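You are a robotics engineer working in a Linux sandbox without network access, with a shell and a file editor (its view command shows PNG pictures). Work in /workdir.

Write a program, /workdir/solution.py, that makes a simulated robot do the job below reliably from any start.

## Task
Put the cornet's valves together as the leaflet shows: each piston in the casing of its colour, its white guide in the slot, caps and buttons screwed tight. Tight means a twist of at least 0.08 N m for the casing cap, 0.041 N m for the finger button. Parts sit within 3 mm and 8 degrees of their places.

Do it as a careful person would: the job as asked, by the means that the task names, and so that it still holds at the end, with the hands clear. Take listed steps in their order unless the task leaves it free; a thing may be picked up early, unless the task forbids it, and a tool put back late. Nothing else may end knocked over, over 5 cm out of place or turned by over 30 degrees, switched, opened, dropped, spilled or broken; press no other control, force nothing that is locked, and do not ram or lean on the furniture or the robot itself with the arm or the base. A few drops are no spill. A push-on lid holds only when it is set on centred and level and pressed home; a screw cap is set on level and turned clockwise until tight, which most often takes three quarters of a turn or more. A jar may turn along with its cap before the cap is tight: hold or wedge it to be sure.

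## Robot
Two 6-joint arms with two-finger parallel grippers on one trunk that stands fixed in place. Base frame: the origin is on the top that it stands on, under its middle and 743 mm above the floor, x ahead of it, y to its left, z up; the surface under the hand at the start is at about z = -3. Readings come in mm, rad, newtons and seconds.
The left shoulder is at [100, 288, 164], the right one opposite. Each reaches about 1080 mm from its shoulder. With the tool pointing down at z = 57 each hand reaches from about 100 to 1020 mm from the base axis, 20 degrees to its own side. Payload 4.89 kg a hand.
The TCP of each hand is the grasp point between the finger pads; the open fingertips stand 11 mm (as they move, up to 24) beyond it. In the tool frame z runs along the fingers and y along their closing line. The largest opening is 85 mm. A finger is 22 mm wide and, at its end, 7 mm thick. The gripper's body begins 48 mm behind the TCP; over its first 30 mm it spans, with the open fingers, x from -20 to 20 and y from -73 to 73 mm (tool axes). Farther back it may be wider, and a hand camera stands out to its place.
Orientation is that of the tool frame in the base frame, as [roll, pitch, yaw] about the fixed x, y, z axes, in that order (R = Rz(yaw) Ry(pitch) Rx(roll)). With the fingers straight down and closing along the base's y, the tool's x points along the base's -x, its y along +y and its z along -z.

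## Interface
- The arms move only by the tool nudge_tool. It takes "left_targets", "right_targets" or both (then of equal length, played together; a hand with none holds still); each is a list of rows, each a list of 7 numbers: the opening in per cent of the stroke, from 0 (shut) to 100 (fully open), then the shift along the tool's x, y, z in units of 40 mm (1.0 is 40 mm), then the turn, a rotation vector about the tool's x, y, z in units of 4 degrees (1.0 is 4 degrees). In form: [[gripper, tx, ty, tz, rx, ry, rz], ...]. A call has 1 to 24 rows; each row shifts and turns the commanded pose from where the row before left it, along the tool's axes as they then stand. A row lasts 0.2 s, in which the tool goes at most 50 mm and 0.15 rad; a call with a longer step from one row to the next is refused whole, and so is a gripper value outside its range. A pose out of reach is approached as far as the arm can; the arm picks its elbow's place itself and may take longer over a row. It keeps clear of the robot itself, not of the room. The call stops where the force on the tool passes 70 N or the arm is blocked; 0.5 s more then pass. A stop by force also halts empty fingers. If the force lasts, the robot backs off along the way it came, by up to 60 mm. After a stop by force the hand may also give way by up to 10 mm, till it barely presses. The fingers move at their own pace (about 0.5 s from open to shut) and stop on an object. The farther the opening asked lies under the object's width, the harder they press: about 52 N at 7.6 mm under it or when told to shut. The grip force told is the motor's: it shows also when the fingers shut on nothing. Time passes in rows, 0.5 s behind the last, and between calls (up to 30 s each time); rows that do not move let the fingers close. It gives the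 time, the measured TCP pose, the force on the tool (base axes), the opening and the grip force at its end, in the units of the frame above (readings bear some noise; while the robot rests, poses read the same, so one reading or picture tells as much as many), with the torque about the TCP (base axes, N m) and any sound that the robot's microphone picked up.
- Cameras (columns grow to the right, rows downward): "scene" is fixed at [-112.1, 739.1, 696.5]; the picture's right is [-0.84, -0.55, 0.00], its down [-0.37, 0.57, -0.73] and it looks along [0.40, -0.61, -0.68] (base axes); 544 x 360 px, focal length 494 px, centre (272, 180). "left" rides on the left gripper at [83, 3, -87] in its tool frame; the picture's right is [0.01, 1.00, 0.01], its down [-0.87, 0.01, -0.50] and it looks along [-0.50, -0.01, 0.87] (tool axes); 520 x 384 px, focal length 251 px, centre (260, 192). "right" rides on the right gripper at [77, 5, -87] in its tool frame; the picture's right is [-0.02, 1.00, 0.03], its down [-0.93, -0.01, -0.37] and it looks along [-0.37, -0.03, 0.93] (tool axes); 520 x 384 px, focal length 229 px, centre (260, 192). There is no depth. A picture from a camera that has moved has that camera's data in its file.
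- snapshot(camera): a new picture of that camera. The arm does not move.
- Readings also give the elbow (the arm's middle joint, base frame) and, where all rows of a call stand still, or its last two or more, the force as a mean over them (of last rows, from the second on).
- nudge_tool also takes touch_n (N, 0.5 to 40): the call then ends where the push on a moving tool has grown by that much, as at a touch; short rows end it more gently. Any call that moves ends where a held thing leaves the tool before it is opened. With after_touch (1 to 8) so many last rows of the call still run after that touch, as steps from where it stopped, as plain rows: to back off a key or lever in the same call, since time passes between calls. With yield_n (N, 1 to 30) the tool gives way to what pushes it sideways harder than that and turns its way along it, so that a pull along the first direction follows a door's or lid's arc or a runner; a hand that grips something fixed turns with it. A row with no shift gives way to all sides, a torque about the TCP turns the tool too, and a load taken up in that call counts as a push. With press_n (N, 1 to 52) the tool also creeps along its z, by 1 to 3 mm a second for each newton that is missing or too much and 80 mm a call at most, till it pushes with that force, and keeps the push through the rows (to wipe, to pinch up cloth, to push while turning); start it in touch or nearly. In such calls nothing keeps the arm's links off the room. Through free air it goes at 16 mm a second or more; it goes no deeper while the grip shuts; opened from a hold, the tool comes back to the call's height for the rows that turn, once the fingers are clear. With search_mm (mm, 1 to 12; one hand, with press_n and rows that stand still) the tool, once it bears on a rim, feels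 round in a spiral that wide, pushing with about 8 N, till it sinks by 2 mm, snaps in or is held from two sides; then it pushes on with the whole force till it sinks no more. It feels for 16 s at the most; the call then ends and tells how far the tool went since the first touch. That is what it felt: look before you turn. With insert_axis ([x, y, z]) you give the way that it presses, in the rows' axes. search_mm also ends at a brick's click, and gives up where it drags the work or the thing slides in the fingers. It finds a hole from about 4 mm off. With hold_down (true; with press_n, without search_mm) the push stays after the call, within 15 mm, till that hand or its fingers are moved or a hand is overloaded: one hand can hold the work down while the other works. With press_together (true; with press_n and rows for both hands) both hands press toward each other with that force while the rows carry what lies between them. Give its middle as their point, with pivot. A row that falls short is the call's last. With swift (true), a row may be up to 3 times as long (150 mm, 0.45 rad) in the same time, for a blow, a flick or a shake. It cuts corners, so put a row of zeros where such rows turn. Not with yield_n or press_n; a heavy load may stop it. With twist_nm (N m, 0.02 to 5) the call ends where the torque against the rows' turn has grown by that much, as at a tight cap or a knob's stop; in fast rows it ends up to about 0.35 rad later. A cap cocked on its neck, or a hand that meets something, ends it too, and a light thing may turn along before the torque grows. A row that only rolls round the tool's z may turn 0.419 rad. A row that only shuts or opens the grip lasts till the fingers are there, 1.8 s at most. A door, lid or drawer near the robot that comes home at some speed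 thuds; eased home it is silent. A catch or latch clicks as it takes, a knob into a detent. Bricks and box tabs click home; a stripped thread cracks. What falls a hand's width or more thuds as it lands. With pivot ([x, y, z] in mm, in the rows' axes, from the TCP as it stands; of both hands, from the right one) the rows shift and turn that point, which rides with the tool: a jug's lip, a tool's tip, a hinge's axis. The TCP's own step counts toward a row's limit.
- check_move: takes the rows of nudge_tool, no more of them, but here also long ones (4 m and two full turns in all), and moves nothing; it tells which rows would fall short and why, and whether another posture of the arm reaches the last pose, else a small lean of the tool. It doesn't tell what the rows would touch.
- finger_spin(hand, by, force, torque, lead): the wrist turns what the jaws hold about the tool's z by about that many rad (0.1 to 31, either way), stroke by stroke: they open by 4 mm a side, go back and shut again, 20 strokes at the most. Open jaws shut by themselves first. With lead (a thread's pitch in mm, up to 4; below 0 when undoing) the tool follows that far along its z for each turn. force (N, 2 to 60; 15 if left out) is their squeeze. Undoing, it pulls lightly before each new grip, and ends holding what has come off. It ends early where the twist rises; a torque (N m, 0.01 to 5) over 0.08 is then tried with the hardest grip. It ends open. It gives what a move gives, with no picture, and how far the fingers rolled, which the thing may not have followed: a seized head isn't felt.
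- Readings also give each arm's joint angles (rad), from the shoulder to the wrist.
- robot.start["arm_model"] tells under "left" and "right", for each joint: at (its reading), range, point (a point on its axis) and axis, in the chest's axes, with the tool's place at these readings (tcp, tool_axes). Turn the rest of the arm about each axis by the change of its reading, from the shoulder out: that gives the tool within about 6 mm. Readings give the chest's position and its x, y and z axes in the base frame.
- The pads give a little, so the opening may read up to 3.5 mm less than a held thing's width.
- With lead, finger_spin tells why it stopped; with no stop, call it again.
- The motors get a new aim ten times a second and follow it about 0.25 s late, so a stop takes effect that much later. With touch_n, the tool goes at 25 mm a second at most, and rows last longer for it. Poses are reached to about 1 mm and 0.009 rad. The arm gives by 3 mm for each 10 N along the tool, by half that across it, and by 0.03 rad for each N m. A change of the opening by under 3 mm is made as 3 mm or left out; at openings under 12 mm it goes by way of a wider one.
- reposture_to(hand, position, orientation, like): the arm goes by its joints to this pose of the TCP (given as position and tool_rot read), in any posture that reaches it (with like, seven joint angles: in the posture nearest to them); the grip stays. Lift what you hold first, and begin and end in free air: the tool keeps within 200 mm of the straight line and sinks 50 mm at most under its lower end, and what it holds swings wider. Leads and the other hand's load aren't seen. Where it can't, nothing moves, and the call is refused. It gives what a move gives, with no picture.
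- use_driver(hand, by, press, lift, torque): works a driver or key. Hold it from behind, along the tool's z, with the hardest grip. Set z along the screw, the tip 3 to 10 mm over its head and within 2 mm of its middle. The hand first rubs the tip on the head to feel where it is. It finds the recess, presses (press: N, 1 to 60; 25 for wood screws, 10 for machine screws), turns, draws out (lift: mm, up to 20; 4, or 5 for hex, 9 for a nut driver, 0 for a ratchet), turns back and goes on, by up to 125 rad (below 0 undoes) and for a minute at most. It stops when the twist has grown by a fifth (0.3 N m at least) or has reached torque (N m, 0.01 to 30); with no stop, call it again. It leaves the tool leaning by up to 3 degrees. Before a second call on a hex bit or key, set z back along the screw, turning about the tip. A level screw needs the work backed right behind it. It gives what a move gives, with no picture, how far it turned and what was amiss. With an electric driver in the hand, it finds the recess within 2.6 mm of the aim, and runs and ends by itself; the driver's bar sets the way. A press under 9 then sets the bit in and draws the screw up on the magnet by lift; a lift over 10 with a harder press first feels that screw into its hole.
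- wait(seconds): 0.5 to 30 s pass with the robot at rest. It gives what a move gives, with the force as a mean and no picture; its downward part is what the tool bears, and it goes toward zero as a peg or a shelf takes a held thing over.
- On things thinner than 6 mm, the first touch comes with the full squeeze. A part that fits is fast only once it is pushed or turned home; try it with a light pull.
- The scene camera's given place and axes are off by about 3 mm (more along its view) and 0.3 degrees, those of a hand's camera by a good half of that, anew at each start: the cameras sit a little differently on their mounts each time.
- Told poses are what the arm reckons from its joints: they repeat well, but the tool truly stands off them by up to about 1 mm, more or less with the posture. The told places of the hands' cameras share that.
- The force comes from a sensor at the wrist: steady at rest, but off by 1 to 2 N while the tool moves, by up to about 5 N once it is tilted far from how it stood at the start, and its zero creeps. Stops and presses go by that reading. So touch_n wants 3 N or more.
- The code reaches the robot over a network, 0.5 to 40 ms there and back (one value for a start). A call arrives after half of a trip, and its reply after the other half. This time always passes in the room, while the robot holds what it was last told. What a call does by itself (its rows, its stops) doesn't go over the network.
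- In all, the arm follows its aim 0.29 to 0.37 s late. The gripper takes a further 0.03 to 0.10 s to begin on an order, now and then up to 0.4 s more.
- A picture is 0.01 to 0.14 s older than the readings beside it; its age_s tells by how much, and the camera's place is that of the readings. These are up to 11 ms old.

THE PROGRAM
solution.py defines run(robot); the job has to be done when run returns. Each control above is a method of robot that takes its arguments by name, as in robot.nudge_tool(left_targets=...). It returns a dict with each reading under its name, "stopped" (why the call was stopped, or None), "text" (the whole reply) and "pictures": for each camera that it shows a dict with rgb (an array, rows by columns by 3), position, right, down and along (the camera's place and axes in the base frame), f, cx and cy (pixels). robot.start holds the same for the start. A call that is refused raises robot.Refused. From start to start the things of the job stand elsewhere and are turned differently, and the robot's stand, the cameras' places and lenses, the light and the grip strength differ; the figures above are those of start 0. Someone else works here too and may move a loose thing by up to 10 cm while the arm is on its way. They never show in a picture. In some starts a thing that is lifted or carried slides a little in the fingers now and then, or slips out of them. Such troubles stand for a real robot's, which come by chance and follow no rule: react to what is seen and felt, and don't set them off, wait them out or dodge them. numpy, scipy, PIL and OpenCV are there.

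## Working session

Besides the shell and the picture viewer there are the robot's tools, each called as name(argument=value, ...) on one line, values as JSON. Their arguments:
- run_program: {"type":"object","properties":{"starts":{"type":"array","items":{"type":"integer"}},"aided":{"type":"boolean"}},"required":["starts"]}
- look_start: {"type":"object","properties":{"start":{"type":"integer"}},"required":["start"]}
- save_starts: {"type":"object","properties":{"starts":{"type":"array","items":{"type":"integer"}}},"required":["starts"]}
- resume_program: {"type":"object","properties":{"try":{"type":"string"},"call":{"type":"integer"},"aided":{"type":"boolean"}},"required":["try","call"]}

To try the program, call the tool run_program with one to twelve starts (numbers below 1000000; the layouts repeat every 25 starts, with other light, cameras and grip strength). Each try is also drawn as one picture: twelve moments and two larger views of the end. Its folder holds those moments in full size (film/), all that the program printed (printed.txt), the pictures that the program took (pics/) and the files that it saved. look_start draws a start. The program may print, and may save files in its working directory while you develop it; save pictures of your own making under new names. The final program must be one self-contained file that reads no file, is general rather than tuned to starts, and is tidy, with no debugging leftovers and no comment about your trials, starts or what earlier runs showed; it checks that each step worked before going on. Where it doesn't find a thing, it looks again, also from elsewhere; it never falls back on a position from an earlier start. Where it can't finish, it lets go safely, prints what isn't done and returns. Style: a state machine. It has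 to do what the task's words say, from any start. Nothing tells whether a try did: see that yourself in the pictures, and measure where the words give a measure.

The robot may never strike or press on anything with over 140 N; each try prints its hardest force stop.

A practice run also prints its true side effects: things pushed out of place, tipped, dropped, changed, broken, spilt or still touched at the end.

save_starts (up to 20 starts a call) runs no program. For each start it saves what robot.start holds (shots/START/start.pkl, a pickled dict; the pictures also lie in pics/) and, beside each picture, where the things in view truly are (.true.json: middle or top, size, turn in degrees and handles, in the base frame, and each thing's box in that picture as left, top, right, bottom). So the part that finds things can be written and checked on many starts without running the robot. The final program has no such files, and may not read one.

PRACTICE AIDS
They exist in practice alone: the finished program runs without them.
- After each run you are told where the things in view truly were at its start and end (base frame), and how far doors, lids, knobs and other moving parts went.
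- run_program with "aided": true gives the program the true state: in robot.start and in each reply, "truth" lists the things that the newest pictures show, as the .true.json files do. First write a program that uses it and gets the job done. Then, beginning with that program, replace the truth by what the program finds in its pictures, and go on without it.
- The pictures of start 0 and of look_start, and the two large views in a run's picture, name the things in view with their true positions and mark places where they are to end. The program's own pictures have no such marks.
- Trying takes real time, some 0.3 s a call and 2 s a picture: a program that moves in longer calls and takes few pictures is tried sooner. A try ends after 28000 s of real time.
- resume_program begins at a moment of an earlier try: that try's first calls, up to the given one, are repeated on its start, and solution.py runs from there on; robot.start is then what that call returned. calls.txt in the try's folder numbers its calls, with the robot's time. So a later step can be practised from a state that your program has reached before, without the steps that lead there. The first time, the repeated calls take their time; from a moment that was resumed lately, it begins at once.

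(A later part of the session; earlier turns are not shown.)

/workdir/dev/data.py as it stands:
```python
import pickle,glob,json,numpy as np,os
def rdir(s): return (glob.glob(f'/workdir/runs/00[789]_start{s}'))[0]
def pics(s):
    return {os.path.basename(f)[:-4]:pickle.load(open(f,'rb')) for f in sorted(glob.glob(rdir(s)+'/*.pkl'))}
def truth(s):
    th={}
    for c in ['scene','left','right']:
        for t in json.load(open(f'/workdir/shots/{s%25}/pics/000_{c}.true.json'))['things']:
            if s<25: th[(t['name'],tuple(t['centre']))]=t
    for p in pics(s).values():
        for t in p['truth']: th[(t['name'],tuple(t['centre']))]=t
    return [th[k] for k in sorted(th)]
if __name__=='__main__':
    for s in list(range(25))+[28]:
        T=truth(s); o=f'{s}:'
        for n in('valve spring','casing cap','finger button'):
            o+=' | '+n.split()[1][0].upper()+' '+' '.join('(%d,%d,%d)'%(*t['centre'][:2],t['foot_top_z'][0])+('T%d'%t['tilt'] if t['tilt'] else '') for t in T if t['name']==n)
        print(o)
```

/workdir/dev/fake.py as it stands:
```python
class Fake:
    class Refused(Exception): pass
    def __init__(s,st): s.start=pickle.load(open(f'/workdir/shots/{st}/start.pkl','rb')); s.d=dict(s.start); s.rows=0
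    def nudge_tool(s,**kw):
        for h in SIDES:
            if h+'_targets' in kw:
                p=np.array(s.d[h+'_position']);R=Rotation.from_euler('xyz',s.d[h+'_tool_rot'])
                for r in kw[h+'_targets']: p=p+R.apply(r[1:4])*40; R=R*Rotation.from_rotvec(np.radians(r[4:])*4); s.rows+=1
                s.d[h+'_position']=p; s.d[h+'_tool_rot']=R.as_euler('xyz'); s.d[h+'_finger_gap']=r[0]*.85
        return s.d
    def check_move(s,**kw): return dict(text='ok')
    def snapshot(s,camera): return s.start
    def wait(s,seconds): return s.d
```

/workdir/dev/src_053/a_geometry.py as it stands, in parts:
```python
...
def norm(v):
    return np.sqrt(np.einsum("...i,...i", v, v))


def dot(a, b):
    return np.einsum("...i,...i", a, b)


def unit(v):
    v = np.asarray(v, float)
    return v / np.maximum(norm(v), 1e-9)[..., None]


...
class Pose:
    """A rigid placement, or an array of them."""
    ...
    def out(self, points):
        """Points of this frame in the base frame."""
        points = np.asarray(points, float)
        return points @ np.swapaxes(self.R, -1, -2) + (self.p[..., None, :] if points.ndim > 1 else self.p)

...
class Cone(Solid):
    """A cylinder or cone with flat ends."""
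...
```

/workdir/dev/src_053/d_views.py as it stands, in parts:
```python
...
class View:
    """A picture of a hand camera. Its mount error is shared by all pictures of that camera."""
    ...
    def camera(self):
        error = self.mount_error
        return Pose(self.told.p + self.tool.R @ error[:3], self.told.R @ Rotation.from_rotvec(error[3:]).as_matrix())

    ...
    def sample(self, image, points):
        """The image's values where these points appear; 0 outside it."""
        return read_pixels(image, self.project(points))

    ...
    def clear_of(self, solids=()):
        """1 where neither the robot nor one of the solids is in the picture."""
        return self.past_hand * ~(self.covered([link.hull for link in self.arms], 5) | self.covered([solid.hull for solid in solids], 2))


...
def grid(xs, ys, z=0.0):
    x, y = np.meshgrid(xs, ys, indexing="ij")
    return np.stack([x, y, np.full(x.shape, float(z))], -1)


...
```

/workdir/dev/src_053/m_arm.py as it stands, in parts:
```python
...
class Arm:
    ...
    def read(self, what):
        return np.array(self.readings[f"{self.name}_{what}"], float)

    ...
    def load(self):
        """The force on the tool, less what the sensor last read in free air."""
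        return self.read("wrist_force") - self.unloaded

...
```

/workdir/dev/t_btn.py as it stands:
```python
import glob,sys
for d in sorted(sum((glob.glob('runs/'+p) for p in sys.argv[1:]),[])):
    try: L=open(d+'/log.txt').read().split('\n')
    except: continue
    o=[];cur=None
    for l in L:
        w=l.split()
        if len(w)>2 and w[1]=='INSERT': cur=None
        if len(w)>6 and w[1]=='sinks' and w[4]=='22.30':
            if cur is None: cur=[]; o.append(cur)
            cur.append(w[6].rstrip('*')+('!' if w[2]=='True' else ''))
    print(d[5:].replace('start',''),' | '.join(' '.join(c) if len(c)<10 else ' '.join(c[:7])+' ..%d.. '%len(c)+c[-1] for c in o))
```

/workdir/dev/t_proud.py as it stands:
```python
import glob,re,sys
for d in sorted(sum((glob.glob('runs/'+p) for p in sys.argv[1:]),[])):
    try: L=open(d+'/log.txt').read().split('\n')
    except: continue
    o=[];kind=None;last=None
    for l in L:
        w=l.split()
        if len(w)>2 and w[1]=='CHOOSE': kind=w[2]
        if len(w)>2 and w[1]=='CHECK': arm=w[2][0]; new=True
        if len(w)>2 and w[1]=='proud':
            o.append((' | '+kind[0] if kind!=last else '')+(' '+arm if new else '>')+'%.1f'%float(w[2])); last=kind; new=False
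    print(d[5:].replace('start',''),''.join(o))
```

run_program(starts=[88,89,90,91,92,93,94,95,97], aided=true)

```text
start 88: the program ran to its end; ended at 2146 s after 1125 calls; force stops 0; side effects: none; picture: runs/053_start88/film.png
truly, at the start (base frame, mm): red piston middle [358.0, 342.0, 51.0], turned -58.0 degrees; valve spring middle [258.0, 474.0, 11.0], turned 143.0 degrees; green piston middle [302.0, 346.0, 51.0], turned -143.0 degrees; blue piston middle [248.0, 348.0, 51.0], turned -73.0 degrees; casing cap middle [198.0, -266.0, 6.0], turned 70.0 degrees; casing cap middle [386.0, -180.0, -2.0], turned -9.0 degrees; casing cap middle [103.0, -113.0, -2.0], turned 104.0 degrees; leaflet middle [560.0, 144.0, 125.0], turned -87.0 degrees
truly, at the end (base frame, mm): casing cap middle [246.0, 13.0, 126.0], turned -32.0 degrees; finger button middle [248.0, 66.0, 154.0], turned -51.0 degrees; casing cap middle [247.0, 40.0, 126.0], turned -80.0 degrees; finger button middle [246.0, 13.0, 154.0], turned -2.0 degrees; casing cap middle [249.0, 67.0, 126.0], turned -1.0 degrees; finger button middle [247.0, 40.0, 154.0], turned -47.0 degrees
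The valves are put together.

start 89: the program ran to its end; ended at 2156 s after 1099 calls; force stops 0; side effects: none; picture: runs/053_start89/film.png
truly, at the start (base frame, mm): valve spring middle [386.0, 157.0, 10.0], turned 163.0 degrees; red piston middle [250.0, 283.0, 50.0], turned -52.0 degrees; valve spring middle [130.0, 26.0, 10.0], turned -167.0 degrees; green piston middle [304.0, 288.0, 50.0], turned -137.0 degrees; valve spring middle [330.0, 55.0, 10.0], turned 28.0 degrees; blue piston middle [196.0, 280.0, 50.0], turned -67.0 degrees; casing cap middle [345.0, -47.0, -3.0], turned -33.0 degrees; finger button middle [162.0, -262.0, -1.0], turned -135.0 degrees; casing cap middle [314.0, -237.0, 2.0], turned -94.0 degrees; finger button middle [334.0, -111.0, -1.0], turned -149.0 degrees; casing cap middle [404.0, -8.0, -3.0], turned -124.0 degrees; finger button middle [362.0, -275.0, 7.0], turned 20.0 degrees; leaflet middle [574.0, -6.0, 125.0], turned -83.0 degrees
truly, at the end (base frame, mm): casing cap middle [228.0, 1.0, 123.0], turned -118.0 degrees; finger button middle [230.0, -26.0, 150.0], turned 8.0 degrees; casing cap middle [230.0, -25.0, 123.0], turned 62.0 degrees; finger button middle [228.0, 1.0, 150.0], turned 74.0 degrees; casing cap middle [231.0, -52.0, 123.0], turned -89.0 degrees; finger button middle [231.0, -52.0, 150.0], turned 49.0 degrees
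The valves are put together.

start 90: the program ran to its end; ended at 2003 s after 1009 calls; force stops 0; side effects: none; picture: runs/053_start90/film.png
truly, at the start (base frame, mm): valve spring middle [361.0, 33.0, 7.0], turned -90.0 degrees; red piston middle [201.0, 260.0, 45.0], turned -50.0 degrees; valve spring middle [404.0, 340.0, 7.0], turned 118.0 degrees; green piston middle [251.0, 265.0, 45.0], turned -135.0 degrees; valve spring middle [106.0, -30.0, 7.0], turned -120.0 degrees; blue piston middle [303.0, 269.0, 45.0], turned -65.0 degrees; casing cap middle [439.0, -74.0, -5.0], turned -117.0 degrees; casing cap middle [144.0, -121.0, -5.0], turned -89.0 degrees; finger button middle [172.0, -286.0, -3.0], turned -9.0 degrees; casing cap middle [387.0, -173.0, -5.0], turned 172.0 degrees; finger button middle [150.0, -143.0, -3.0], turned 153.0 degrees; leaflet middle [579.0, -29.0, 123.0], turned -88.0 degrees
truly, at the end (base frame, mm): casing cap middle [237.0, -18.0, 114.0], turned 59.0 degrees; finger button middle [241.0, -68.0, 140.0], turned 154.0 degrees; casing cap middle [239.0, -43.0, 114.0], turned -3.0 degrees; finger button middle [237.0, -19.0, 140.0], turned 13.0 degrees; casing cap middle [241.0, -68.0, 114.0], turned 107.0 degrees; finger button middle [239.0, -43.0, 140.0], turned -46.0 degrees
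The valves are put together.

start 91: the program ran to its end; ended at 1946 s after 993 calls; force stops 0; side effects: none; picture: runs/053_start91/film.png
truly, at the start (base frame, mm): valve spring middle [328.0, -40.0, 18.0], turned -84.0 degrees; red piston middle [250.0, 250.0, 60.0], turned -61.0 degrees; green piston middle [306.0, 245.0, 60.0], turned -146.0 degrees; valve spring middle [92.0, -48.0, 18.0], turned 153.0 degrees; blue piston middle [363.0, 238.0, 60.0], turned -76.0 degrees; casing cap middle [358.0, -106.0, 5.0], turned 1.0 degrees; casing cap middle [385.0, -236.0, 5.0], turned 107.0 degrees; finger button middle [190.0, -337.0, 15.0], turned 124.0 degrees; casing cap middle [390.0, -16.0, 5.0], turned 112.0 degrees; finger button middle [146.0, -231.0, 7.0], turned 16.0 degrees; leaflet middle [566.0, -63.0, 132.0], turned -97.0 degrees
truly, at the end (base frame, mm): casing cap middle [232.0, -86.0, 137.0], turned 107.0 degrees; finger button middle [235.0, -59.0, 165.0], turned -21.0 degrees; casing cap middle [235.0, -58.0, 137.0], turned -147.0 degrees; finger button middle [238.0, -31.0, 165.0], turned -90.0 degrees; casing cap middle [238.0, -31.0, 137.0], turned -126.0 degrees; finger button middle [232.0, -86.0, 165.0], turned 168.0 degrees
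The valves are put together.

start 92: the program ran to its end; ended at 2092 s after 1048 calls; force stops 0; side effects: none; picture: runs/053_start92/film.png
truly, at the start (base frame, mm): valve spring middle [166.0, 236.0, 27.0], turned -179.0 degrees; red piston middle [194.0, 277.0, 62.0], turned -48.0 degrees; green piston middle [310.0, 292.0, 62.0], turned -133.0 degrees; valve spring middle [258.0, 399.0, 19.0], turned -80.0 degrees; blue piston middle [253.0, 284.0, 62.0], turned -63.0 degrees; casing cap middle [384.0, -310.0, 13.0], turned -129.0 degrees; casing cap middle [77.0, -234.0, 5.0], turned 59.0 degrees; casing cap middle [149.0, -79.0, 5.0], turned 41.0 degrees; finger button middle [393.0, -366.0, 15.0], turned 34.0 degrees; leaflet middle [565.0, 48.0, 132.0], turned -73.0 degrees; earplug case middle [817.0, 472.0, 10.0], turned 178.0 degrees; pick tin middle [737.0, 602.0, 8.0], turned -51.0 degrees; pitchpipe middle [859.0, 576.0, 9.0], turned -163.0 degrees
truly, at the end (base frame, mm): casing cap middle [251.0, -56.0, 142.0], turned 102.0 degrees; finger button middle [244.0, 1.0, 172.0], turned 172.0 degrees; casing cap middle [248.0, -28.0, 142.0], turned -62.0 degrees; finger button middle [251.0, -57.0, 172.0], turned 127.0 degrees; casing cap middle [245.0, 1.0, 142.0], turned -3.0 degrees; finger button middle [248.0, -28.0, 172.0], turned 49.0 degrees
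The valves are put together.

start 93: the program ran to its end; ended at 1711 s after 883 calls; force stops 0; side effects: none; picture: runs/053_start93/film.png
truly, at the start (base frame, mm): red piston middle [312.0, 279.0, 50.0], turned -59.0 degrees; valve spring middle [480.0, 314.0, 10.0], turned -177.0 degrees; green piston middle [367.0, 277.0, 50.0], turned -144.0 degrees; valve spring middle [404.0, 136.0, 10.0], turned -122.0 degrees; blue piston middle [257.0, 283.0, 50.0], turned -74.0 degrees; casing cap middle [560.0, -308.0, -3.0], turned 6.0 degrees; casing cap middle [368.0, -450.0, -3.0], turned -44.0 degrees; finger button middle [388.0, -396.0, -1.0], turned 53.0 degrees; leaflet middle [535.0, -5.0, 124.0], turned -95.0 degrees
truly, at the end (base frame, mm): casing cap middle [254.0, 2.0, 125.0], turned 60.0 degrees; finger button middle [252.0, -25.0, 152.0], turned 8.0 degrees; casing cap middle [250.0, -51.0, 125.0], turned 166.0 degrees; finger button middle [250.0, -52.0, 152.0], turned 169.0 degrees; casing cap middle [252.0, -25.0, 125.0], turned 177.0 degrees; finger button middle [254.0, 2.0, 152.0], turned -119.0 degrees
The valves are put together.

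start 94: the program ran to its end; ended at 1952 s after 977 calls; force stops 0; side effects: none; picture: runs/053_start94/film.png
truly, at the start (base frame, mm): valve spring middle [224.0, 147.0, 12.0], turned 175.0 degrees; red piston middle [314.0, 254.0, 56.0], turned -56.0 degrees; valve spring middle [315.0, 332.0, 12.0], turned 159.0 degrees; green piston middle [195.0, 256.0, 56.0], turned -141.0 degrees; valve spring middle [88.0, 168.0, 12.0], turned -21.0 degrees; blue piston middle [255.0, 255.0, 56.0], turned -71.0 degrees; casing cap middle [364.0, -469.0, -2.0], turned 121.0 degrees; finger button middle [288.0, -130.0, 0.0], turned -92.0 degrees; finger button middle [361.0, -205.0, 0.0], turned -11.0 degrees; casing cap middle [359.0, -167.0, -2.0], turned -17.0 degrees; finger button middle [326.0, -80.0, 0.0], turned -106.0 degrees; leaflet middle [535.0, -68.0, 125.0], turned -99.0 degrees
truly, at the end (base frame, mm): casing cap middle [211.0, -54.0, 136.0], turned -104.0 degrees; finger button middle [211.0, -55.0, 166.0], turned 126.0 degrees; casing cap middle [210.0, -83.0, 136.0], turned -120.0 degrees; finger button middle [210.0, -84.0, 166.0], turned -60.0 degrees; casing cap middle [211.0, -26.0, 136.0], turned 104.0 degrees; finger button middle [211.0, -26.0, 166.0], turned 145.0 degrees
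The valves are put together.

start 95: the program ran to its end; ended at 2132 s after 1159 calls; force stops 0; side effects: none; picture: runs/053_start95/film.png
truly, at the start (base frame, mm): valve spring middle [411.0, 226.0, 7.0], turned -166.0 degrees; red piston middle [344.0, 329.0, 45.0], turned -61.0 degrees; valve spring middle [434.0, 342.0, 7.0], turned 51.0 degrees; green piston middle [292.0, 336.0, 45.0], turned -146.0 degrees; valve spring middle [429.0, 132.0, 7.0], turned 167.0 degrees; blue piston middle [242.0, 340.0, 45.0], turned -76.0 degrees; casing cap middle [129.0, 48.0, -5.0], turned -31.0 degrees; finger button middle [355.0, -201.0, -3.0], turned 56.0 degrees; casing cap middle [186.0, -192.0, 3.0], turned 27.0 degrees; casing cap middle [410.0, -268.0, -5.0], turned 63.0 degrees; leaflet middle [564.0, 12.0, 123.0], turned -93.0 degrees; pick tin middle [846.0, 553.0, -1.0], turned -127.0 degrees
truly, at the end (base frame, mm): casing cap middle [224.0, 60.0, 115.0], turned -112.0 degrees; finger button middle [224.0, 60.0, 141.0], turned 125.0 degrees; casing cap middle [222.0, 35.0, 115.0], turned 52.0 degrees; finger button middle [222.0, 35.0, 141.0], turned -156.0 degrees; casing cap middle [219.0, 10.0, 115.0], turned 133.0 degrees; finger button middle [219.0, 10.0, 141.0], turned 64.0 degrees
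The valves are put together.

start 97: the program ran to its end; ended at 1805 s after 942 calls; force stops 0; side effects: none; picture: runs/053_start97/film.png
truly, at the start (base frame, mm): red piston middle [248.0, 275.0, 58.0], turned -58.0 degrees; valve spring middle [324.0, 365.0, 16.0], turned -133.0 degrees; green piston middle [304.0, 273.0, 58.0], turned -143.0 degrees; valve spring middle [330.0, 96.0, 16.0], turned 119.0 degrees; blue piston middle [193.0, 278.0, 58.0], turned -73.0 degrees; casing cap middle [319.0, -267.0, 8.0], turned -168.0 degrees; finger button middle [361.0, -280.0, 5.0], turned -31.0 degrees; casing cap middle [304.0, 10.0, 3.0], turned 54.0 degrees; leaflet middle [479.0, 23.0, 131.0], turned -100.0 degrees; earplug case middle [826.0, 346.0, 9.0], turned -155.0 degrees
truly, at the end (base frame, mm): casing cap middle [192.0, -58.0, 133.0], turned -3.0 degrees; finger button middle [194.0, -3.0, 162.0], turned 140.0 degrees; casing cap middle [193.0, -31.0, 133.0], turned 119.0 degrees; finger button middle [193.0, -31.0, 162.0], turned -107.0 degrees; casing cap middle [194.0, -4.0, 133.0], turned -149.0 degrees; finger button middle [192.0, -58.0, 162.0], turned -38.0 degrees
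The valves are put together.
```

```bash
cd /workdir; for d in runs/053_*; do echo $d $(grep screwed $d/log.txt | awk '{printf "%d/%s ",$3,$4}'); done; python3 dev/t_proud.py '053*'; python3 dev/t_btn.py '053*'; python3 dev/t_force.py '053*'; grep -c DISAGREE runs/053_*/log.txt; grep -h "AID ERROR\|heard" runs/053_*/log.txt | cut -d' ' -f2- | sort | uniq -c; cat dev/t_force.py; grep -h "level" runs/053_*/log.txt | cut -c1-100
```

```text
runs/053_start88 755/0.48 747/0.29 762/0.32 677/0.18 742/0.14 758/0.26
runs/053_start89 717/0.26 716/0.20 731/0.19 704/0.16 706/0.14 720/0.14
runs/053_start90 576/0.21 565/0.21 596/0.25 560/0.21 573/0.12 576/0.13
runs/053_start91 605/0.19 609/0.24 611/0.19 600/0.12 597/0.13 606/0.12
runs/053_start92 791/0.19 836/0.19 806/0.30 779/0.12 782/0.12 797/0.11
runs/053_start93 598/0.36 596/0.22 609/0.23 590/0.16 592/0.14 602/0.19
runs/053_start94 725/0.26 719/0.20 741/0.29 723/0.15 730/0.16 737/0.16
runs/053_start95 706/0.19 706/0.27 725/0.22 704/0.13 701/0.12 718/0.11
runs/053_start97 590/0.23 581/0.23 598/0.20 580/0.19 583/0.12 609/0.13
053_88  | p l-0.9 l-1.2 l-1.0 | c r-0.4 l-0.8 r-0.3 | b l-2.2 r-1.9 l-2.1
053_89  | p l1.2>-1.2 l1.1>-0.9 l1.0>-1.0 | c r-1.0 r-0.9 r-0.8 | b r-1.4>-1.9 r-2.4 r-2.0
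053_90  | p l-1.3 l-1.4 l-1.1 | c r-0.9 r-0.8 r-0.9 | b l-2.3 r-2.2 r-2.2
053_91  | p l2.8>-0.8 l0.8>-0.8 l2.2>-0.8 | c r-0.7 r-0.7 r-0.6 | b l-0.7>-2.3 l-2.0 l-2.0
053_92  | p l-0.5 l-0.8 l-0.5 | c r-0.8 r-1.0 l-0.5 | b r-2.1 l-1.8 r-2.1
053_93  | p l-1.1 l-0.9 l-1.1 | c l-0.8 r-0.6 r-0.8 | b r-2.1 r-1.9 l-2.1
053_94  | p l-0.9 l-1.2 l-1.2 | c r-0.6 l-1.0 l-0.8 | b r-2.1 r-2.2 r-2.0
053_95  | p l2.5>-0.4 l2.1>-0.8 l2.2>-0.9 | c l-0.5 r-0.9 r-0.8 | b r-2.2 l-1.6 l-1.6
053_97  | p l-1.2 l-1.4 l-1.1 | c l-0.8 r-0.8 l-1.1 | b r-2.2 l-2.3 l-2.3
053_88 21.8! | 22.0! | 21.3!
053_89 22.6! | 22.0! | 22.5!
053_90 21.7! | 22.2! | 21.8!
053_91 22.8! | 21.9! | 21.3!
053_92 21.9! | 22.0! | 22.2!
053_93 22.5! | 22.2! | 21.9!
053_94 22.6! | 21.4! | 22.5!
053_95 21.9! | 22.0! | 22.2!
053_97 21.8! | 21.0! | 21.6!
runs/053_start88/log.txt:42
runs/053_start89/log.txt:10
runs/053_start90/log.txt:0
runs/053_start91/log.txt:0
runs/053_start92/log.txt:15
runs/053_start93/log.txt:5
runs/053_start94/log.txt:0
runs/053_start95/log.txt:35
runs/053_start97/log.txt:5
      9 heard: thud
import re,glob,sys,numpy as np
for d in sorted(sum((glob.glob('runs/'+p) for p in sys.argv[1:]),[])):
    st={}
    for l in open(d+'/log.txt'):
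        w=l.split()
        if len(w)>2 and w[1].isupper() and w[2] in('left','right') and w[1]!='DISAGREE': st[int(w[0])]=w[1]
    ks=sorted(st); o=[]
    for l in open(d+'/raw.txt'):
        m=re.match(r'(\d+) (\{.*?\}) (\[.*?\]) (\[.*?\]) (\[.*?\]) (\[.*?\]) (\S+) (.*)',l); n=int(m[1]); F=np.linalg.norm(eval(m[5])); s=st[max(k for k in ks if k<n)]
        if F>(28 if s in('INSERT','TIGHTEN','CHECK') else 10): o.append('%d %s %.0f'%(n,s,F))
    if o: print(d[5:],'; '.join(o[:14]))
129 [(27.0, 'red'), (-27.0, 'blue'), (0.0, 'green')] level -8.02 
130 [(27.0, 'red'), (-27.0, 'blue'), (0.0, 'green')] level -7.83 
130 [(27.0, 'red'), (-27.0, 'blue'), (0.0, 'green')] level -9.01 
131 [(27.0, 'red'), (-27.0, 'blue'), (0.0, 'green')] level -0.83 
131 [(27.0, 'red'), (-27.0, 'blue'), (0.0, 'green')] level -0.24 
130 [(27.0, 'red'), (-27.0, 'blue'), (0.0, 'green')] level -7.30 
132 [(27.0, 'red'), (-27.0, 'blue'), (0.0, 'green')] level -7.70 
130 [(27.0, 'red'), (-27.0, 'blue'), (0.0, 'green')] level -9.53 
131 [(27.0, 'red'), (-27.0, 'blue'), (0.0, 'green')] level -1.39 
```

```bash
cd /workdir && cat dev/src/e_fixtures.py
```

```text
# ------------------------------------------------------------------------ finding the fixed things

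def feature_points(views):
    """Places in the room of features that are recognised in two views."""
    sift, found, points = cv2.SIFT_create(), [], [np.zeros((0, 3))]
    for view in views:
        grey = cv2.normalize(view.shade, None, 0, 255, cv2.NORM_MINMAX, cv2.CV_8U)
        spots, looks = sift.detectAndCompute(grey, view.clear_of().astype(np.uint8))
        if len(spots) > 2:
            sights = np.c_[(cv2.KeyPoint_convert(spots) - view.middle) / view.focal, np.ones(len(spots))]
            found.append((view.camera.p, unit(sights) @ view.camera.R.T, looks))
    for (eye_a, rays_a, looks_a), (eye_b, rays_b, looks_b) in itertools.combinations(found, 2):
        pairs = [(best.queryIdx, best.trainIdx) for best, second in cv2.BFMatcher().knnMatch(looks_a, looks_b, 2)
                 if best.distance < 0.8 * second.distance]
        if pairs:
            a, b = rays_a[[i for i, _ in pairs]], rays_b[[j for _, j in pairs]]
            normal = np.cross(a, b)
            depth = dot(np.cross(eye_b - eye_a, b), normal) / np.maximum(dot(normal, normal), 1e-9)
            meet = (np.abs(unit(normal) @ (eye_b - eye_a)) < 5) & (norm(normal) > 0.2) & (depth > 60) & (depth < 700)
            points.append((eye_a + depth[:, None] * a)[meet])
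    return np.concatenate(points)


def find_leaflet(views, level):
    """The pose of the leaflet's face, or None: the leaning plane with most features, and the sheet's outline in it."""
    points = feature_points(views)
    points = points[points[:, 2] > level + 25]
    if len(points) < 30:
        return None
    a, b, c = points[np.random.default_rng(0).integers(len(points), size=(3, 2000))]
    backs = unit(np.cross(b - a, c - a))
    backs *= -np.sign(backs[:, 2:])
    on_plane = (np.abs(backs @ points.T - dot(backs, a)[:, None]) < 6) & (np.abs(backs[:, 2:] + 0.5) < 0.3)
    points = points[on_plane[np.argmax(on_plane.sum(1))]]
    if len(points) < 25:
        return None
    back = np.linalg.svd(points - points.mean(0), full_matrices=False)[2][2]
    back *= -np.sign(back[2])
    left = unit(np.cross(UP, back))
    up, half = np.cross(back, left), np.array(LEAFLET_HALF)
    middle = points.mean(0)
    face = Pose(middle + (half[1] - (middle[2] - level) / up[2]) * up, np.stack([left, up, back], 1))
    span = np.percentile(face.into(points)[:, 0], (4, 96))
    shifts = np.arange(span[1] - half[0] - 10, span[0] + half[0] + 10, 2.0)
    if not len(shifts):
        return None
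    contrast = 0
    for side in (-half[0], half[0]):
        line = face.out(grid(shifts + side, np.linspace(-140, 140, 30)))
        seen = 0
        for view in views:
            colour, clear = blur(np.dstack([view.shade, 2 * view.tint]), 1), view.clear_of()
            jump = norm(view.sample(colour, line + 3 * left) - view.sample(colour, line - 3 * left))
            seen = seen + view.sample(clear, line)[..., None] * np.dstack([np.minimum(jump, 0.3), np.ones(jump.shape)])
        contrast = contrast + seen[..., 0].sum(1) / (seen[..., 1].sum(1) + 5)
    return face.shifted(shifts[np.argmax(contrast)] * left)


def match_print(views, leaflet):
    """Spots of the leaflet's print matched between views: spot numbers, view numbers and pixels."""
    sheet = leaflet.out(grid(np.arange(-205, 205), np.arange(-143, 143)))
    flats, usable = [], []
    for view in views:
        flat = view.sample(view.shade, sheet)
        flats.append(blur(flat, 1.2) - blur(flat, 5))
        facing = dot(unit(sheet - view.camera.p), leaflet.R[:, 2]) > 0.3
        clear = (view.sample(view.clear_of(), sheet) > 0.99) & facing
        usable.append(cv2.erode(clear.astype(np.uint8), np.ones((39, 39)), borderValue=0) > 0)
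    count = np.sum(usable, 0)
    mean = (np.sum(np.multiply(flats, usable), 0) / np.maximum(count, 1)).astype(np.float32)
    spots = cv2.goodFeaturesToTrack(mean, 150, 0.03, 12, mask=(count > 2).astype(np.uint8), blockSize=9)
    matches = []
    for spot, (column, row) in enumerate([] if spots is None else spots[:, 0].astype(int)):
        seen_in = [i for i in range(len(views)) if usable[i][row, column]]
        nearest = min(seen_in, key=lambda i: norm(views[i].camera.p - sheet[row, column]))
        patch = flats[nearest][row - 10:row + 11, column - 10:column + 11]
        found = []
        for i in seen_in:
            likeness = cv2.matchTemplate(flats[i][row - 19:row + 20, column - 19:column + 20], patch, cv2.TM_CCOEFF_NORMED)
            a, b = np.unravel_index(likeness.argmax(), likeness.shape)
            if likeness[a, b] > 0.85 and 0 < a < 18 and 0 < b < 18:
                shift = np.array([a, b]) - 9 + peak_offset(likeness[a - 1:a + 2, b - 1:b + 2])
                found.append((spot, i, views[i].project(sheet[row, column] + leaflet.R[:, :2] @ shift)))
        matches += found if len(found) > 2 else []
    return matches


def peak_offset(c):
    """Where the top of a 3 x 3 patch lies, from its middle."""
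    mixed = (c[2, 2] + c[0, 0] - c[2, 0] - c[0, 2]) / 4
    curve = [[c[2, 1] + c[0, 1] - 2 * c[1, 1], mixed], [mixed, c[1, 2] + c[1, 0] - 2 * c[1, 1]]]
    return np.clip(-np.linalg.pinv(curve) @ [c[2, 1] - c[0, 1], c[1, 2] - c[1, 0]] / 2, -1, 1)


def pad_offset(views):
    """How far the camera has to be shifted for the edges of the finger pads to appear where they do."""
    view, edges = views[0], sum(edge_tensor(np.sqrt(view.rgb.mean(-1, keepdims=True)), 0.7) for view in views)
    y, tip = view.opening / 2, fingertip(view.opening)
    outline, outward = (array[:, [2, 0, 1]] for array in border((y + 1.75, tip - 36.8), (y + 7.1, tip - 2.5), 1.3))
    weights = np.tile(1 + 4 * np.abs(outward[:, 2]), 2)
    points, ways = (np.r_[array, array * [1, -1, 1]] for array in (outline + PAD_HALF_WIDTH * EX, np.cross(outward, EX)))
    return maximise(lambda shifts: view.read_edges(edges, view.tool.out(points - shifts[:, None]), ways @ view.tool.R.T)[0] @ weights,
                    np.zeros(3), (1.5, 1, 2), 10, 400)[0]


def calibrate_camera(views, leaflet):
    """Finds a camera's mount error from the leaflet's print and the finger pads. Gives the refined leaflet, or None."""
    mount_error, scale = views[0].mount_error, np.array([2, 2, 2, 0.004, 0.004, 0.004])
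    for pad_weight in (0, 3, 3):
        matches = match_print(views, leaflet)
        if len(matches) < 40:
            return None
        spots, seen_in, pixels = (np.array(column) for column in zip(*matches))
        spots = np.unique(spots, return_inverse=True)[1]
        sights = unit(np.c_[(pixels - views[0].middle) / views[0].focal, np.ones(len(pixels))])
        by_pads = mount_error[:3] + np.clip(pad_offset(views), -1.5, 1.5)

        def triangulate(error):
            mount_error[:] = error * scale
            cameras = Pose.stack([view.camera for view in views])[seen_in]
            rays = np.einsum("nij,nj->ni", cameras.R, sights)
            aside = np.eye(3) - rays[:, :, None] * rays[:, None]
            normal, right = np.zeros((spots.max() + 1, 3, 3)), np.zeros((spots.max() + 1, 3, 1))
            np.add.at(normal, spots, aside)
            np.add.at(right, spots, aside @ cameras.p[..., None])
            points = np.linalg.solve(normal, right)[..., 0]
            ways = unit(points[spots] - cameras.p)
            misses = np.einsum("nij,nj->ni", aside, ways).ravel() * views[0].focal
            return points, np.r_[misses, 0.3 * error, np.tile(0.2 * pad_weight * (mount_error[:3] - by_pads), 40)]

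        fit = least_squares(lambda error: triangulate(error)[1], mount_error / scale, loss="soft_l1", f_scale=0.2)
        local = leaflet.into(triangulate(fit.x)[0])
        plane = least_squares(lambda c: local[:, 2] - c[0] - local[:, :2] @ c[1:], np.zeros(3), loss="cauchy").x
        leaflet = Pose(leaflet.out(plane[0] * UP), leaflet.R @ Rotation.from_rotvec([plane[2], -plane[1], 0]).as_matrix())
    return leaflet


BENCH_AREA = ((-40, -560), (660, 560))


def wood_map(view, bench):
    """How much warmer than the table each pixel is, from 0 to 1, times its weight; and that weight."""
    clear = view.clear_of(bench.uprights())
    spots = grid(*(np.arange(low, high, 12) for low, high in zip(*BENCH_AREA)), bench.level)
    warmth = view.tint @ np.float32([1, 0.25])
    on_table = view.sample(warmth, spots)[view.sample(clear, spots) > 0.99]
    if len(on_table) < 50:
        return np.zeros((*clear.shape, 2), np.float32)
    limit = max(np.median(on_table) + 0.1, 0.04)
    return np.dstack([np.clip((warmth - limit) / 0.1 + 0.5, 0, 1) * clear, clear])


def mean_over(views, maps, points, doubt=0.3):
    """The weighted mean over the views of maps that hold (value times weight, weight)."""
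    seen = sum(view.sample(image, points) for view, image in zip(views, maps))
    return seen[..., 0] / (seen[..., 1] + doubt)


def wooden_rectangles(spots, wood):
    """The length, middle and bearing of the patches of wood that are as wide as a board; the longest first."""
    wood = ndimage.binary_fill_holes(cv2.morphologyEx(wood.astype(np.uint8), cv2.MORPH_OPEN, disc(1)))
    cores, count = ndimage.label(cv2.erode(wood.astype(np.uint8), disc(10), borderValue=0))
    found = []
    for label in range(1, count + 1):
        corners = cv2.boxPoints(cv2.minAreaRect(spots[cores == label][:, :2].astype(np.float32))).astype(float)
        short, long = sorted((corners[1] - corners[0], corners[2] - corners[1]), key=norm)
        if 30 < norm(short) < 110 and 80 < norm(long) < 360:
            found.append((norm(long) + 63, np.r_[corners.mean(0), 0], float(bearing(long))))
    return sorted(found, key=lambda rectangle: -rectangle[0])


def find_boards(views, bench):
    """Puts the cornet, the piston rack and the tray on the bench. Tells whether they were found."""
    maps = [wood_map(view, bench) for view in views]
    spots = grid(*(np.arange(low, high, 3) for low, high in zip(*BENCH_AREA)), bench.level + 8)
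    wood = mean_over(views, maps, spots)
    for limit in (0.77, 0.7, 0.83, 0.62, 0.88):
        boards = [(length, middle + bench.level * UP, lie) for length, middle, lie in wooden_rectangles(spots, wood > limit)]
        if len(boards) > 2 and boards[0][0] > 310 and boards[1][0] < 240:
            break
    else:
        return False
    (length, middle, lie), *others = boards[:3]
    size = length / (2 * CORNET_BOARD[1][1])
    block = grid(np.arange(-75, 76, 10), (-12, 12), RACK_BLOCK[1][2] - 3)
    racks = [(Fixture(middle - turn(UP, lie + yaw) @ (np.mean(RACK_BOARD, 0) * [size, size, 0]), wrap(lie + yaw), size), i)
             for i, (_, middle, lie) in enumerate(others) for yaw in (0, 180)]
    bench.rack, i = max(racks, key=lambda rack: mean_over(views, maps, rack[0].at(block)).mean() + 3 * norm(
        np.std([tint_of(views, rack[0].at((x, 0, RACK_FLOOR + 55)), 4) for x in RACK_PLACES], 0)))
    bench.cornet = max((Fixture(middle, wrap(lie + yaw), size) for yaw in (-90, 90)),
                       key=lambda cornet: cornet.frame.into(bench.rack.origin)[1])     # the rack is at the mouthpiece's end
    bench.tray = Fixture(others[1 - i][1], bench.cornet.yaw + wrap(2 * (others[1 - i][2] - bench.cornet.yaw)) / 2)
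    for band in (8, 3, 1.5):
        maps = [wood_map(view, bench) for view in views]
        bench.cornet = fit_board(views, maps, bench.cornet, CORNET_BOARD, band, True)
        bench.level = bench.cornet.origin[2]
        for name, corners, size in (("rack", RACK_BOARD, bench.size), ("tray", TRAY_BOARD, 1.0)):
            board = getattr(bench, name)
            board = Fixture(np.r_[board.origin[:2], bench.level], board.yaw, size)
            setattr(bench, name, fit_board(views, maps, board, corners, band, False))
    return True


def fit_board(views, maps, board, corners, band, any_size):
    """Moves a board till its outline parts wood from table in all views."""
    edge, outward = border(*corners, 14)

    def score(rows):
        frames, inner, outer = Pose(rows[:, :3], turn(UP, rows[:, 3])), 0, 0
        ways = outward @ np.swapaxes(frames.R, 1, 2)
        for view, wood in zip(views, maps):
            far_side = dot(board.frame.into(view.camera.p) - edge * board.size, outward) < 0
            outline = frames.out((edge + np.outer(far_side, UP) * corners[1][2]) * rows[:, 4, None, None])
            inner, outer = inner + view.sample(wood, outline - band * ways), outer + view.sample(wood, outline + band * ways)
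        return ((inner[..., 0] + 0.5) / (inner[..., 1] + 1) - (outer[..., 0] + 0.5) / (outer[..., 1] + 1)).mean(1)

    spread = band * np.array([0.7, 0.7, 0.5 * any_size, 0.25, 0.003 * any_size])
    best = maximise(score, [*board.origin, board.yaw, board.size], spread, 6, 120)[0]
    return Fixture(best[:3], best[3], best[4])


def fit_rims(views, cornet):
    """The cornet as placed by the bright rims of its casings, and how well they match, up to 1."""
    ways, middles = heading(np.arange(-160, 161, 10)), grid(0, CASING_PLACES).reshape(-1, 1, 3)

    def score(rows):
        frames, total = Pose(rows[:, :3], turn(UP, rows[:, 3])), 0
        rings = [frames.out((middles + radius * ways).reshape(-1, 3) * rows[:, 4, None, None])
                 for radius in (BORE - width, (BORE + NECK) / 2, NECK + width)]
        for view, shade in zip(views, shades):
            inside, rim, outside = (view.sample(shade, ring) for ring in rings)
            total += (np.tanh(2 * (rim - inside)) + np.tanh(2 * (rim - outside))).mean(1) / 2
        return total / len(views) - 0.02 * (rows[:, 3] - cornet.yaw) ** 2

    best = np.r_[cornet.at(RIM_HEIGHT * UP), cornet.yaw, cornet.size]
    for width, share in ((1.5, 1), (0.6, 0.25)):
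        shades = [blur(view.shade, 0.8 * width) for view in views]
        best, match = maximise(score, best, share * np.array([2, 2, 3, 0.5, 0.015]), 10)
    return Fixture(best[:3] - RIM_HEIGHT * best[4] * UP, best[3], best[4]), match


def tint_of(views, middle, radius, axis=UP):
    """The tint of a band round this axis."""
    ways, tints = circle(axis, 36), [np.zeros((1, 2))]
    for view in views:
        sight = view.camera.p - middle
        points = middle + radius * ways[ways @ unit(sight - dot(sight, axis) * axis) > 0.7] + np.outer((-3, 0, 3), axis)[:, None]
        tints.append(view.sample(view.tint, points)[view.sample(view.past_hand, points) > 0.99])
    return np.median(np.concatenate(tints), 0)


def name_colours(tints):
    """The colours, all different, that suit these tints best."""
    return max(itertools.permutations(HUES, len(tints)), key=lambda names: sum(heading(HUES[name])[:2] @ unit(tint) for name, tint in zip(names, tints)))
```

```bash
cd /workdir && cat dev/lab.py | head -70; cat > dev/t_leaf.py <<'E'
exec(open('/workdir/dev/lab.py').read())
import glob
ims=[]
for d in sys.argv[1:]:
    d='/workdir/runs/'+d
    O=pickle.load(open(d+'/overview.pkl','rb')); J=pickle.load(open(sorted(glob.glob(d+'/job*.pkl'))[0],'rb'))
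    L=Pose(*J['leaflet']); sheet=L.out(grid(np.arange(210,-210,-.55),np.arange(148,-148,-.55)))
    best=np.zeros(sheet.shape[:2]); out=np.zeros(sheet.shape,np.uint8)
    for o in O.values():
        v=View(o['pic'],Pose(*o['tool']),o['opening'],o['err'],[Cone(*a) for a in o['arms']])
        w=(v.sample(v.clear_of(),sheet)>.99)*dot(unit(sheet-v.camera.p),L.R[:,2])/norm(sheet-v.camera.p)**2
        m=w>best; out[m]=v.sample(v.rgb,sheet)[m]; best=np.maximum(best,w)
    ims.append(out.transpose(1,0,2))
cv2.imwrite('/workdir/dev/m.png',np.vstack([np.hstack(ims[i:i+2]) for i in range(0,len(ims),2)])[...,::-1])
E
OMP_NUM_THREADS=1 python3 - <<'E'
import sys; sys.argv=['x','053_start88','053_start92','053_start94','053_start97']
exec(open('/workdir/dev/t_leaf.py').read())
E
```

```text
import sys,glob,pickle,time,os
sys.path.insert(0,'/workdir/dev')
import data; sys.stdout.reconfigure(line_buffering=True)
for f in sorted(glob.glob('/workdir/dev/src/*.py')): exec(compile(open(f).read(),f,'exec'))
np.set_printoptions(suppress=True,linewidth=200,precision=2)
def old_views(s):
    err={h:np.zeros(6) for h in 'lr'}; out={}
    for n,p in data.pics(s).items():
        if n=='sc': continue
        side=1 if n[0]=='l' else -1; T=Pose(p['tcp'],p['R']); O=Pose(np.array([520,-290.*side,400]),tool_axes(0))
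        arms=[Cone(a-r*unit(b-a),b+r*unit(b-a),r+8) for sd,t in((side,T),(-side,O)) for a,b,r in arm_shape(sd,joint_angles(sd,t))[1][:3]]
        out[n]=View(p,T,p['gap'],err[n[0]],arms)
    return out
def tile(ims,cols,name='/workdir/dev/m.png'):
    H=max(i.shape[0] for i in ims);W=max(i.shape[1] for i in ims)
    out=np.zeros((-(-len(ims)//cols)*H,cols*W,3),np.uint8)
    for k,i in enumerate(ims): out[k//cols*H:k//cols*H+i.shape[0],k%cols*W:k%cols*W+i.shape[1]]=i if i.ndim==3 else i[...,None]
    cv2.imwrite(name,out)
def pmap(f,xs):
    import multiprocessing as mp
    cv2.setNumThreads(1)
    with mp.Pool(2) as P: return P.map(f,xs,1)
def undump(d,err): return View(d['pic'],Pose(*d['tool']),d['opening'],err,[Cone(*a) for a in d['arms']])
def views(s):
    fs=sorted(glob.glob(f'/workdir/runs/*_start{s}/survey.pkl'))
    if not fs: return old_views(s)
    err={h:np.zeros(6) for h in 'lr'}
    return {n:undump(d,err[n[0]]) for n,d in pickle.load(open(fs[-1],'rb')).items()}
def calibrated(s):
    V=views(s); (p,R),e=pickle.load(open('/workdir/dev/cal.pkl','rb'))[s]; b=Bench(); b.leaflet=Pose(p,R)
    for h in 'lr': V[h+'0'].mount_error[:]=e[h]
    return V,b
def undump2(d):
    v=undump(d,d['err']); v.truth=d.get('truth'); return v
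def closeups(s):
    d=pickle.load(open(sorted(glob.glob(f'/workdir/runs/*_start{s}/close.pkl'))[-1],'rb')); b=Bench(); b.leaflet=Pose(*d['leaflet']); b.cornet,b.rack,b.tray=[Fixture(*f) for f in d['boards']]; b.level=b.cornet.origin[2]
    b.fixed=b.fixed_things(); return b,d
def true_bench(s):
    B=pickle.load(open('/workdir/dev/boards.pkl','rb')); C=pickle.load(open('/workdir/dev/cal.pkl','rb'))
    t=Bench(); t.cornet,t.rack,t.tray=[Fixture(*f) for f in B[s]]; t.leaflet=Pose(*C[s][0]); T=data.truth(s)
    t.level=float([x for x in T if x['name']=='leaflet'][0]['foot_top_z'][0]); t.tray=replace(t.tray,yaw=t.cornet.yaw)
    for f in(t.cornet,t.rack,t.tray): f.origin[2]=t.level
    K={'spring':SPRING,'piston':PISTON,'cap':CAP,'button':BUTTON}
    for x in T:
        w=x['name'].split()
        if w[-1] in K and w[0] in('valve','casing','finger')+tuple(HUES):
            t.parts.append(Part(K[w[-1]],t.size,np.array(x['centre'],float),turn(heading(x['yaw']),x['tilt'])@UP,*((w[0],heading(x['yaw']-90)) if w[1]=='piston' else ())))
    t.fixed=t.fixed_things(); return t
def crop(v,c,r=26,n=120,pts=None,gain=True):
    uv=v.project(c); k=n/2/(r*v.focal/norm(v.camera.p-c)); up=unit(v.project(c+UP)-uv); M=k*np.array([[-up[1],up[0]],[-up[0],-up[1]]]); M=np.c_[M,n/2-M@uv]
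    im=cv2.warpAffine(v.rgb[...,::-1],M,(n,n),flags=cv2.INTER_CUBIC)
    if gain: im=(255*(im/255.)**min(1,np.log(.42)/np.log(np.median(im)/255+.01))).astype(np.uint8)
    if pts is not None:
        for p in v.project(pts)@M[:,:2].T+M[:,2]:
            x,y=np.rint(p).astype(int)
            if 0<=x<n and 0<=y<n: im[y,x]=(255,0,255)
    return im
def survey(s): return [undump2(x) for x in pickle.load(open(sorted(glob.glob(f'/workdir/runs/*_start{s}/survey.pkl'))[-1],'rb')).values()]
SET=[2,3,5,9,12,14,21,22,24]
def rec_bench(s):
    t=true_bench(s)
    if s not in SET: return t
    f=f'/workdir/dev/rec{s}.pkl'; b,d=closeups(s)
    if not os.path.exists(f):
        c,m=fit_rims([undump2(x) for x in d['casings']['left']],b.cornet); b.cornet=c; b.level=c.origin[2]; b.rack.origin[2]=b.tray.origin[2]=b.level; b.fixed=b.fixed_things()
        P=[recognise([undump2(x) for x in vs],b,np.array(x['centre'],float)) for x,vs in d['parts'] if 'piston' not in x['name']]
        pickle.dump(((c.origin,c.yaw,c.size),[(ORDER.index(p.kind),p.centre,p.axis,p.strength) for p in P]),open(f,'wb'))
    c,P=pickle.load(open(f,'rb')); b.cornet=Fixture(*c); b.level=c[0][2]; b.rack.origin[2]=b.tray.origin[2]=b.level; b.fixed=b.fixed_things()
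    b.parts=[Part(ORDER[k],b.size,c,a if abs(a[2])<.99 else np.sign(a[2])*UP) for k,c,a,st in P if st>5]+[p for p in t.parts if p.kind is PISTON]
    b.parts=[replace(p,axis=unit(p.axis*[1,1,0])) if abs(p.axis[2])<.15 else p for p in b.parts]
```

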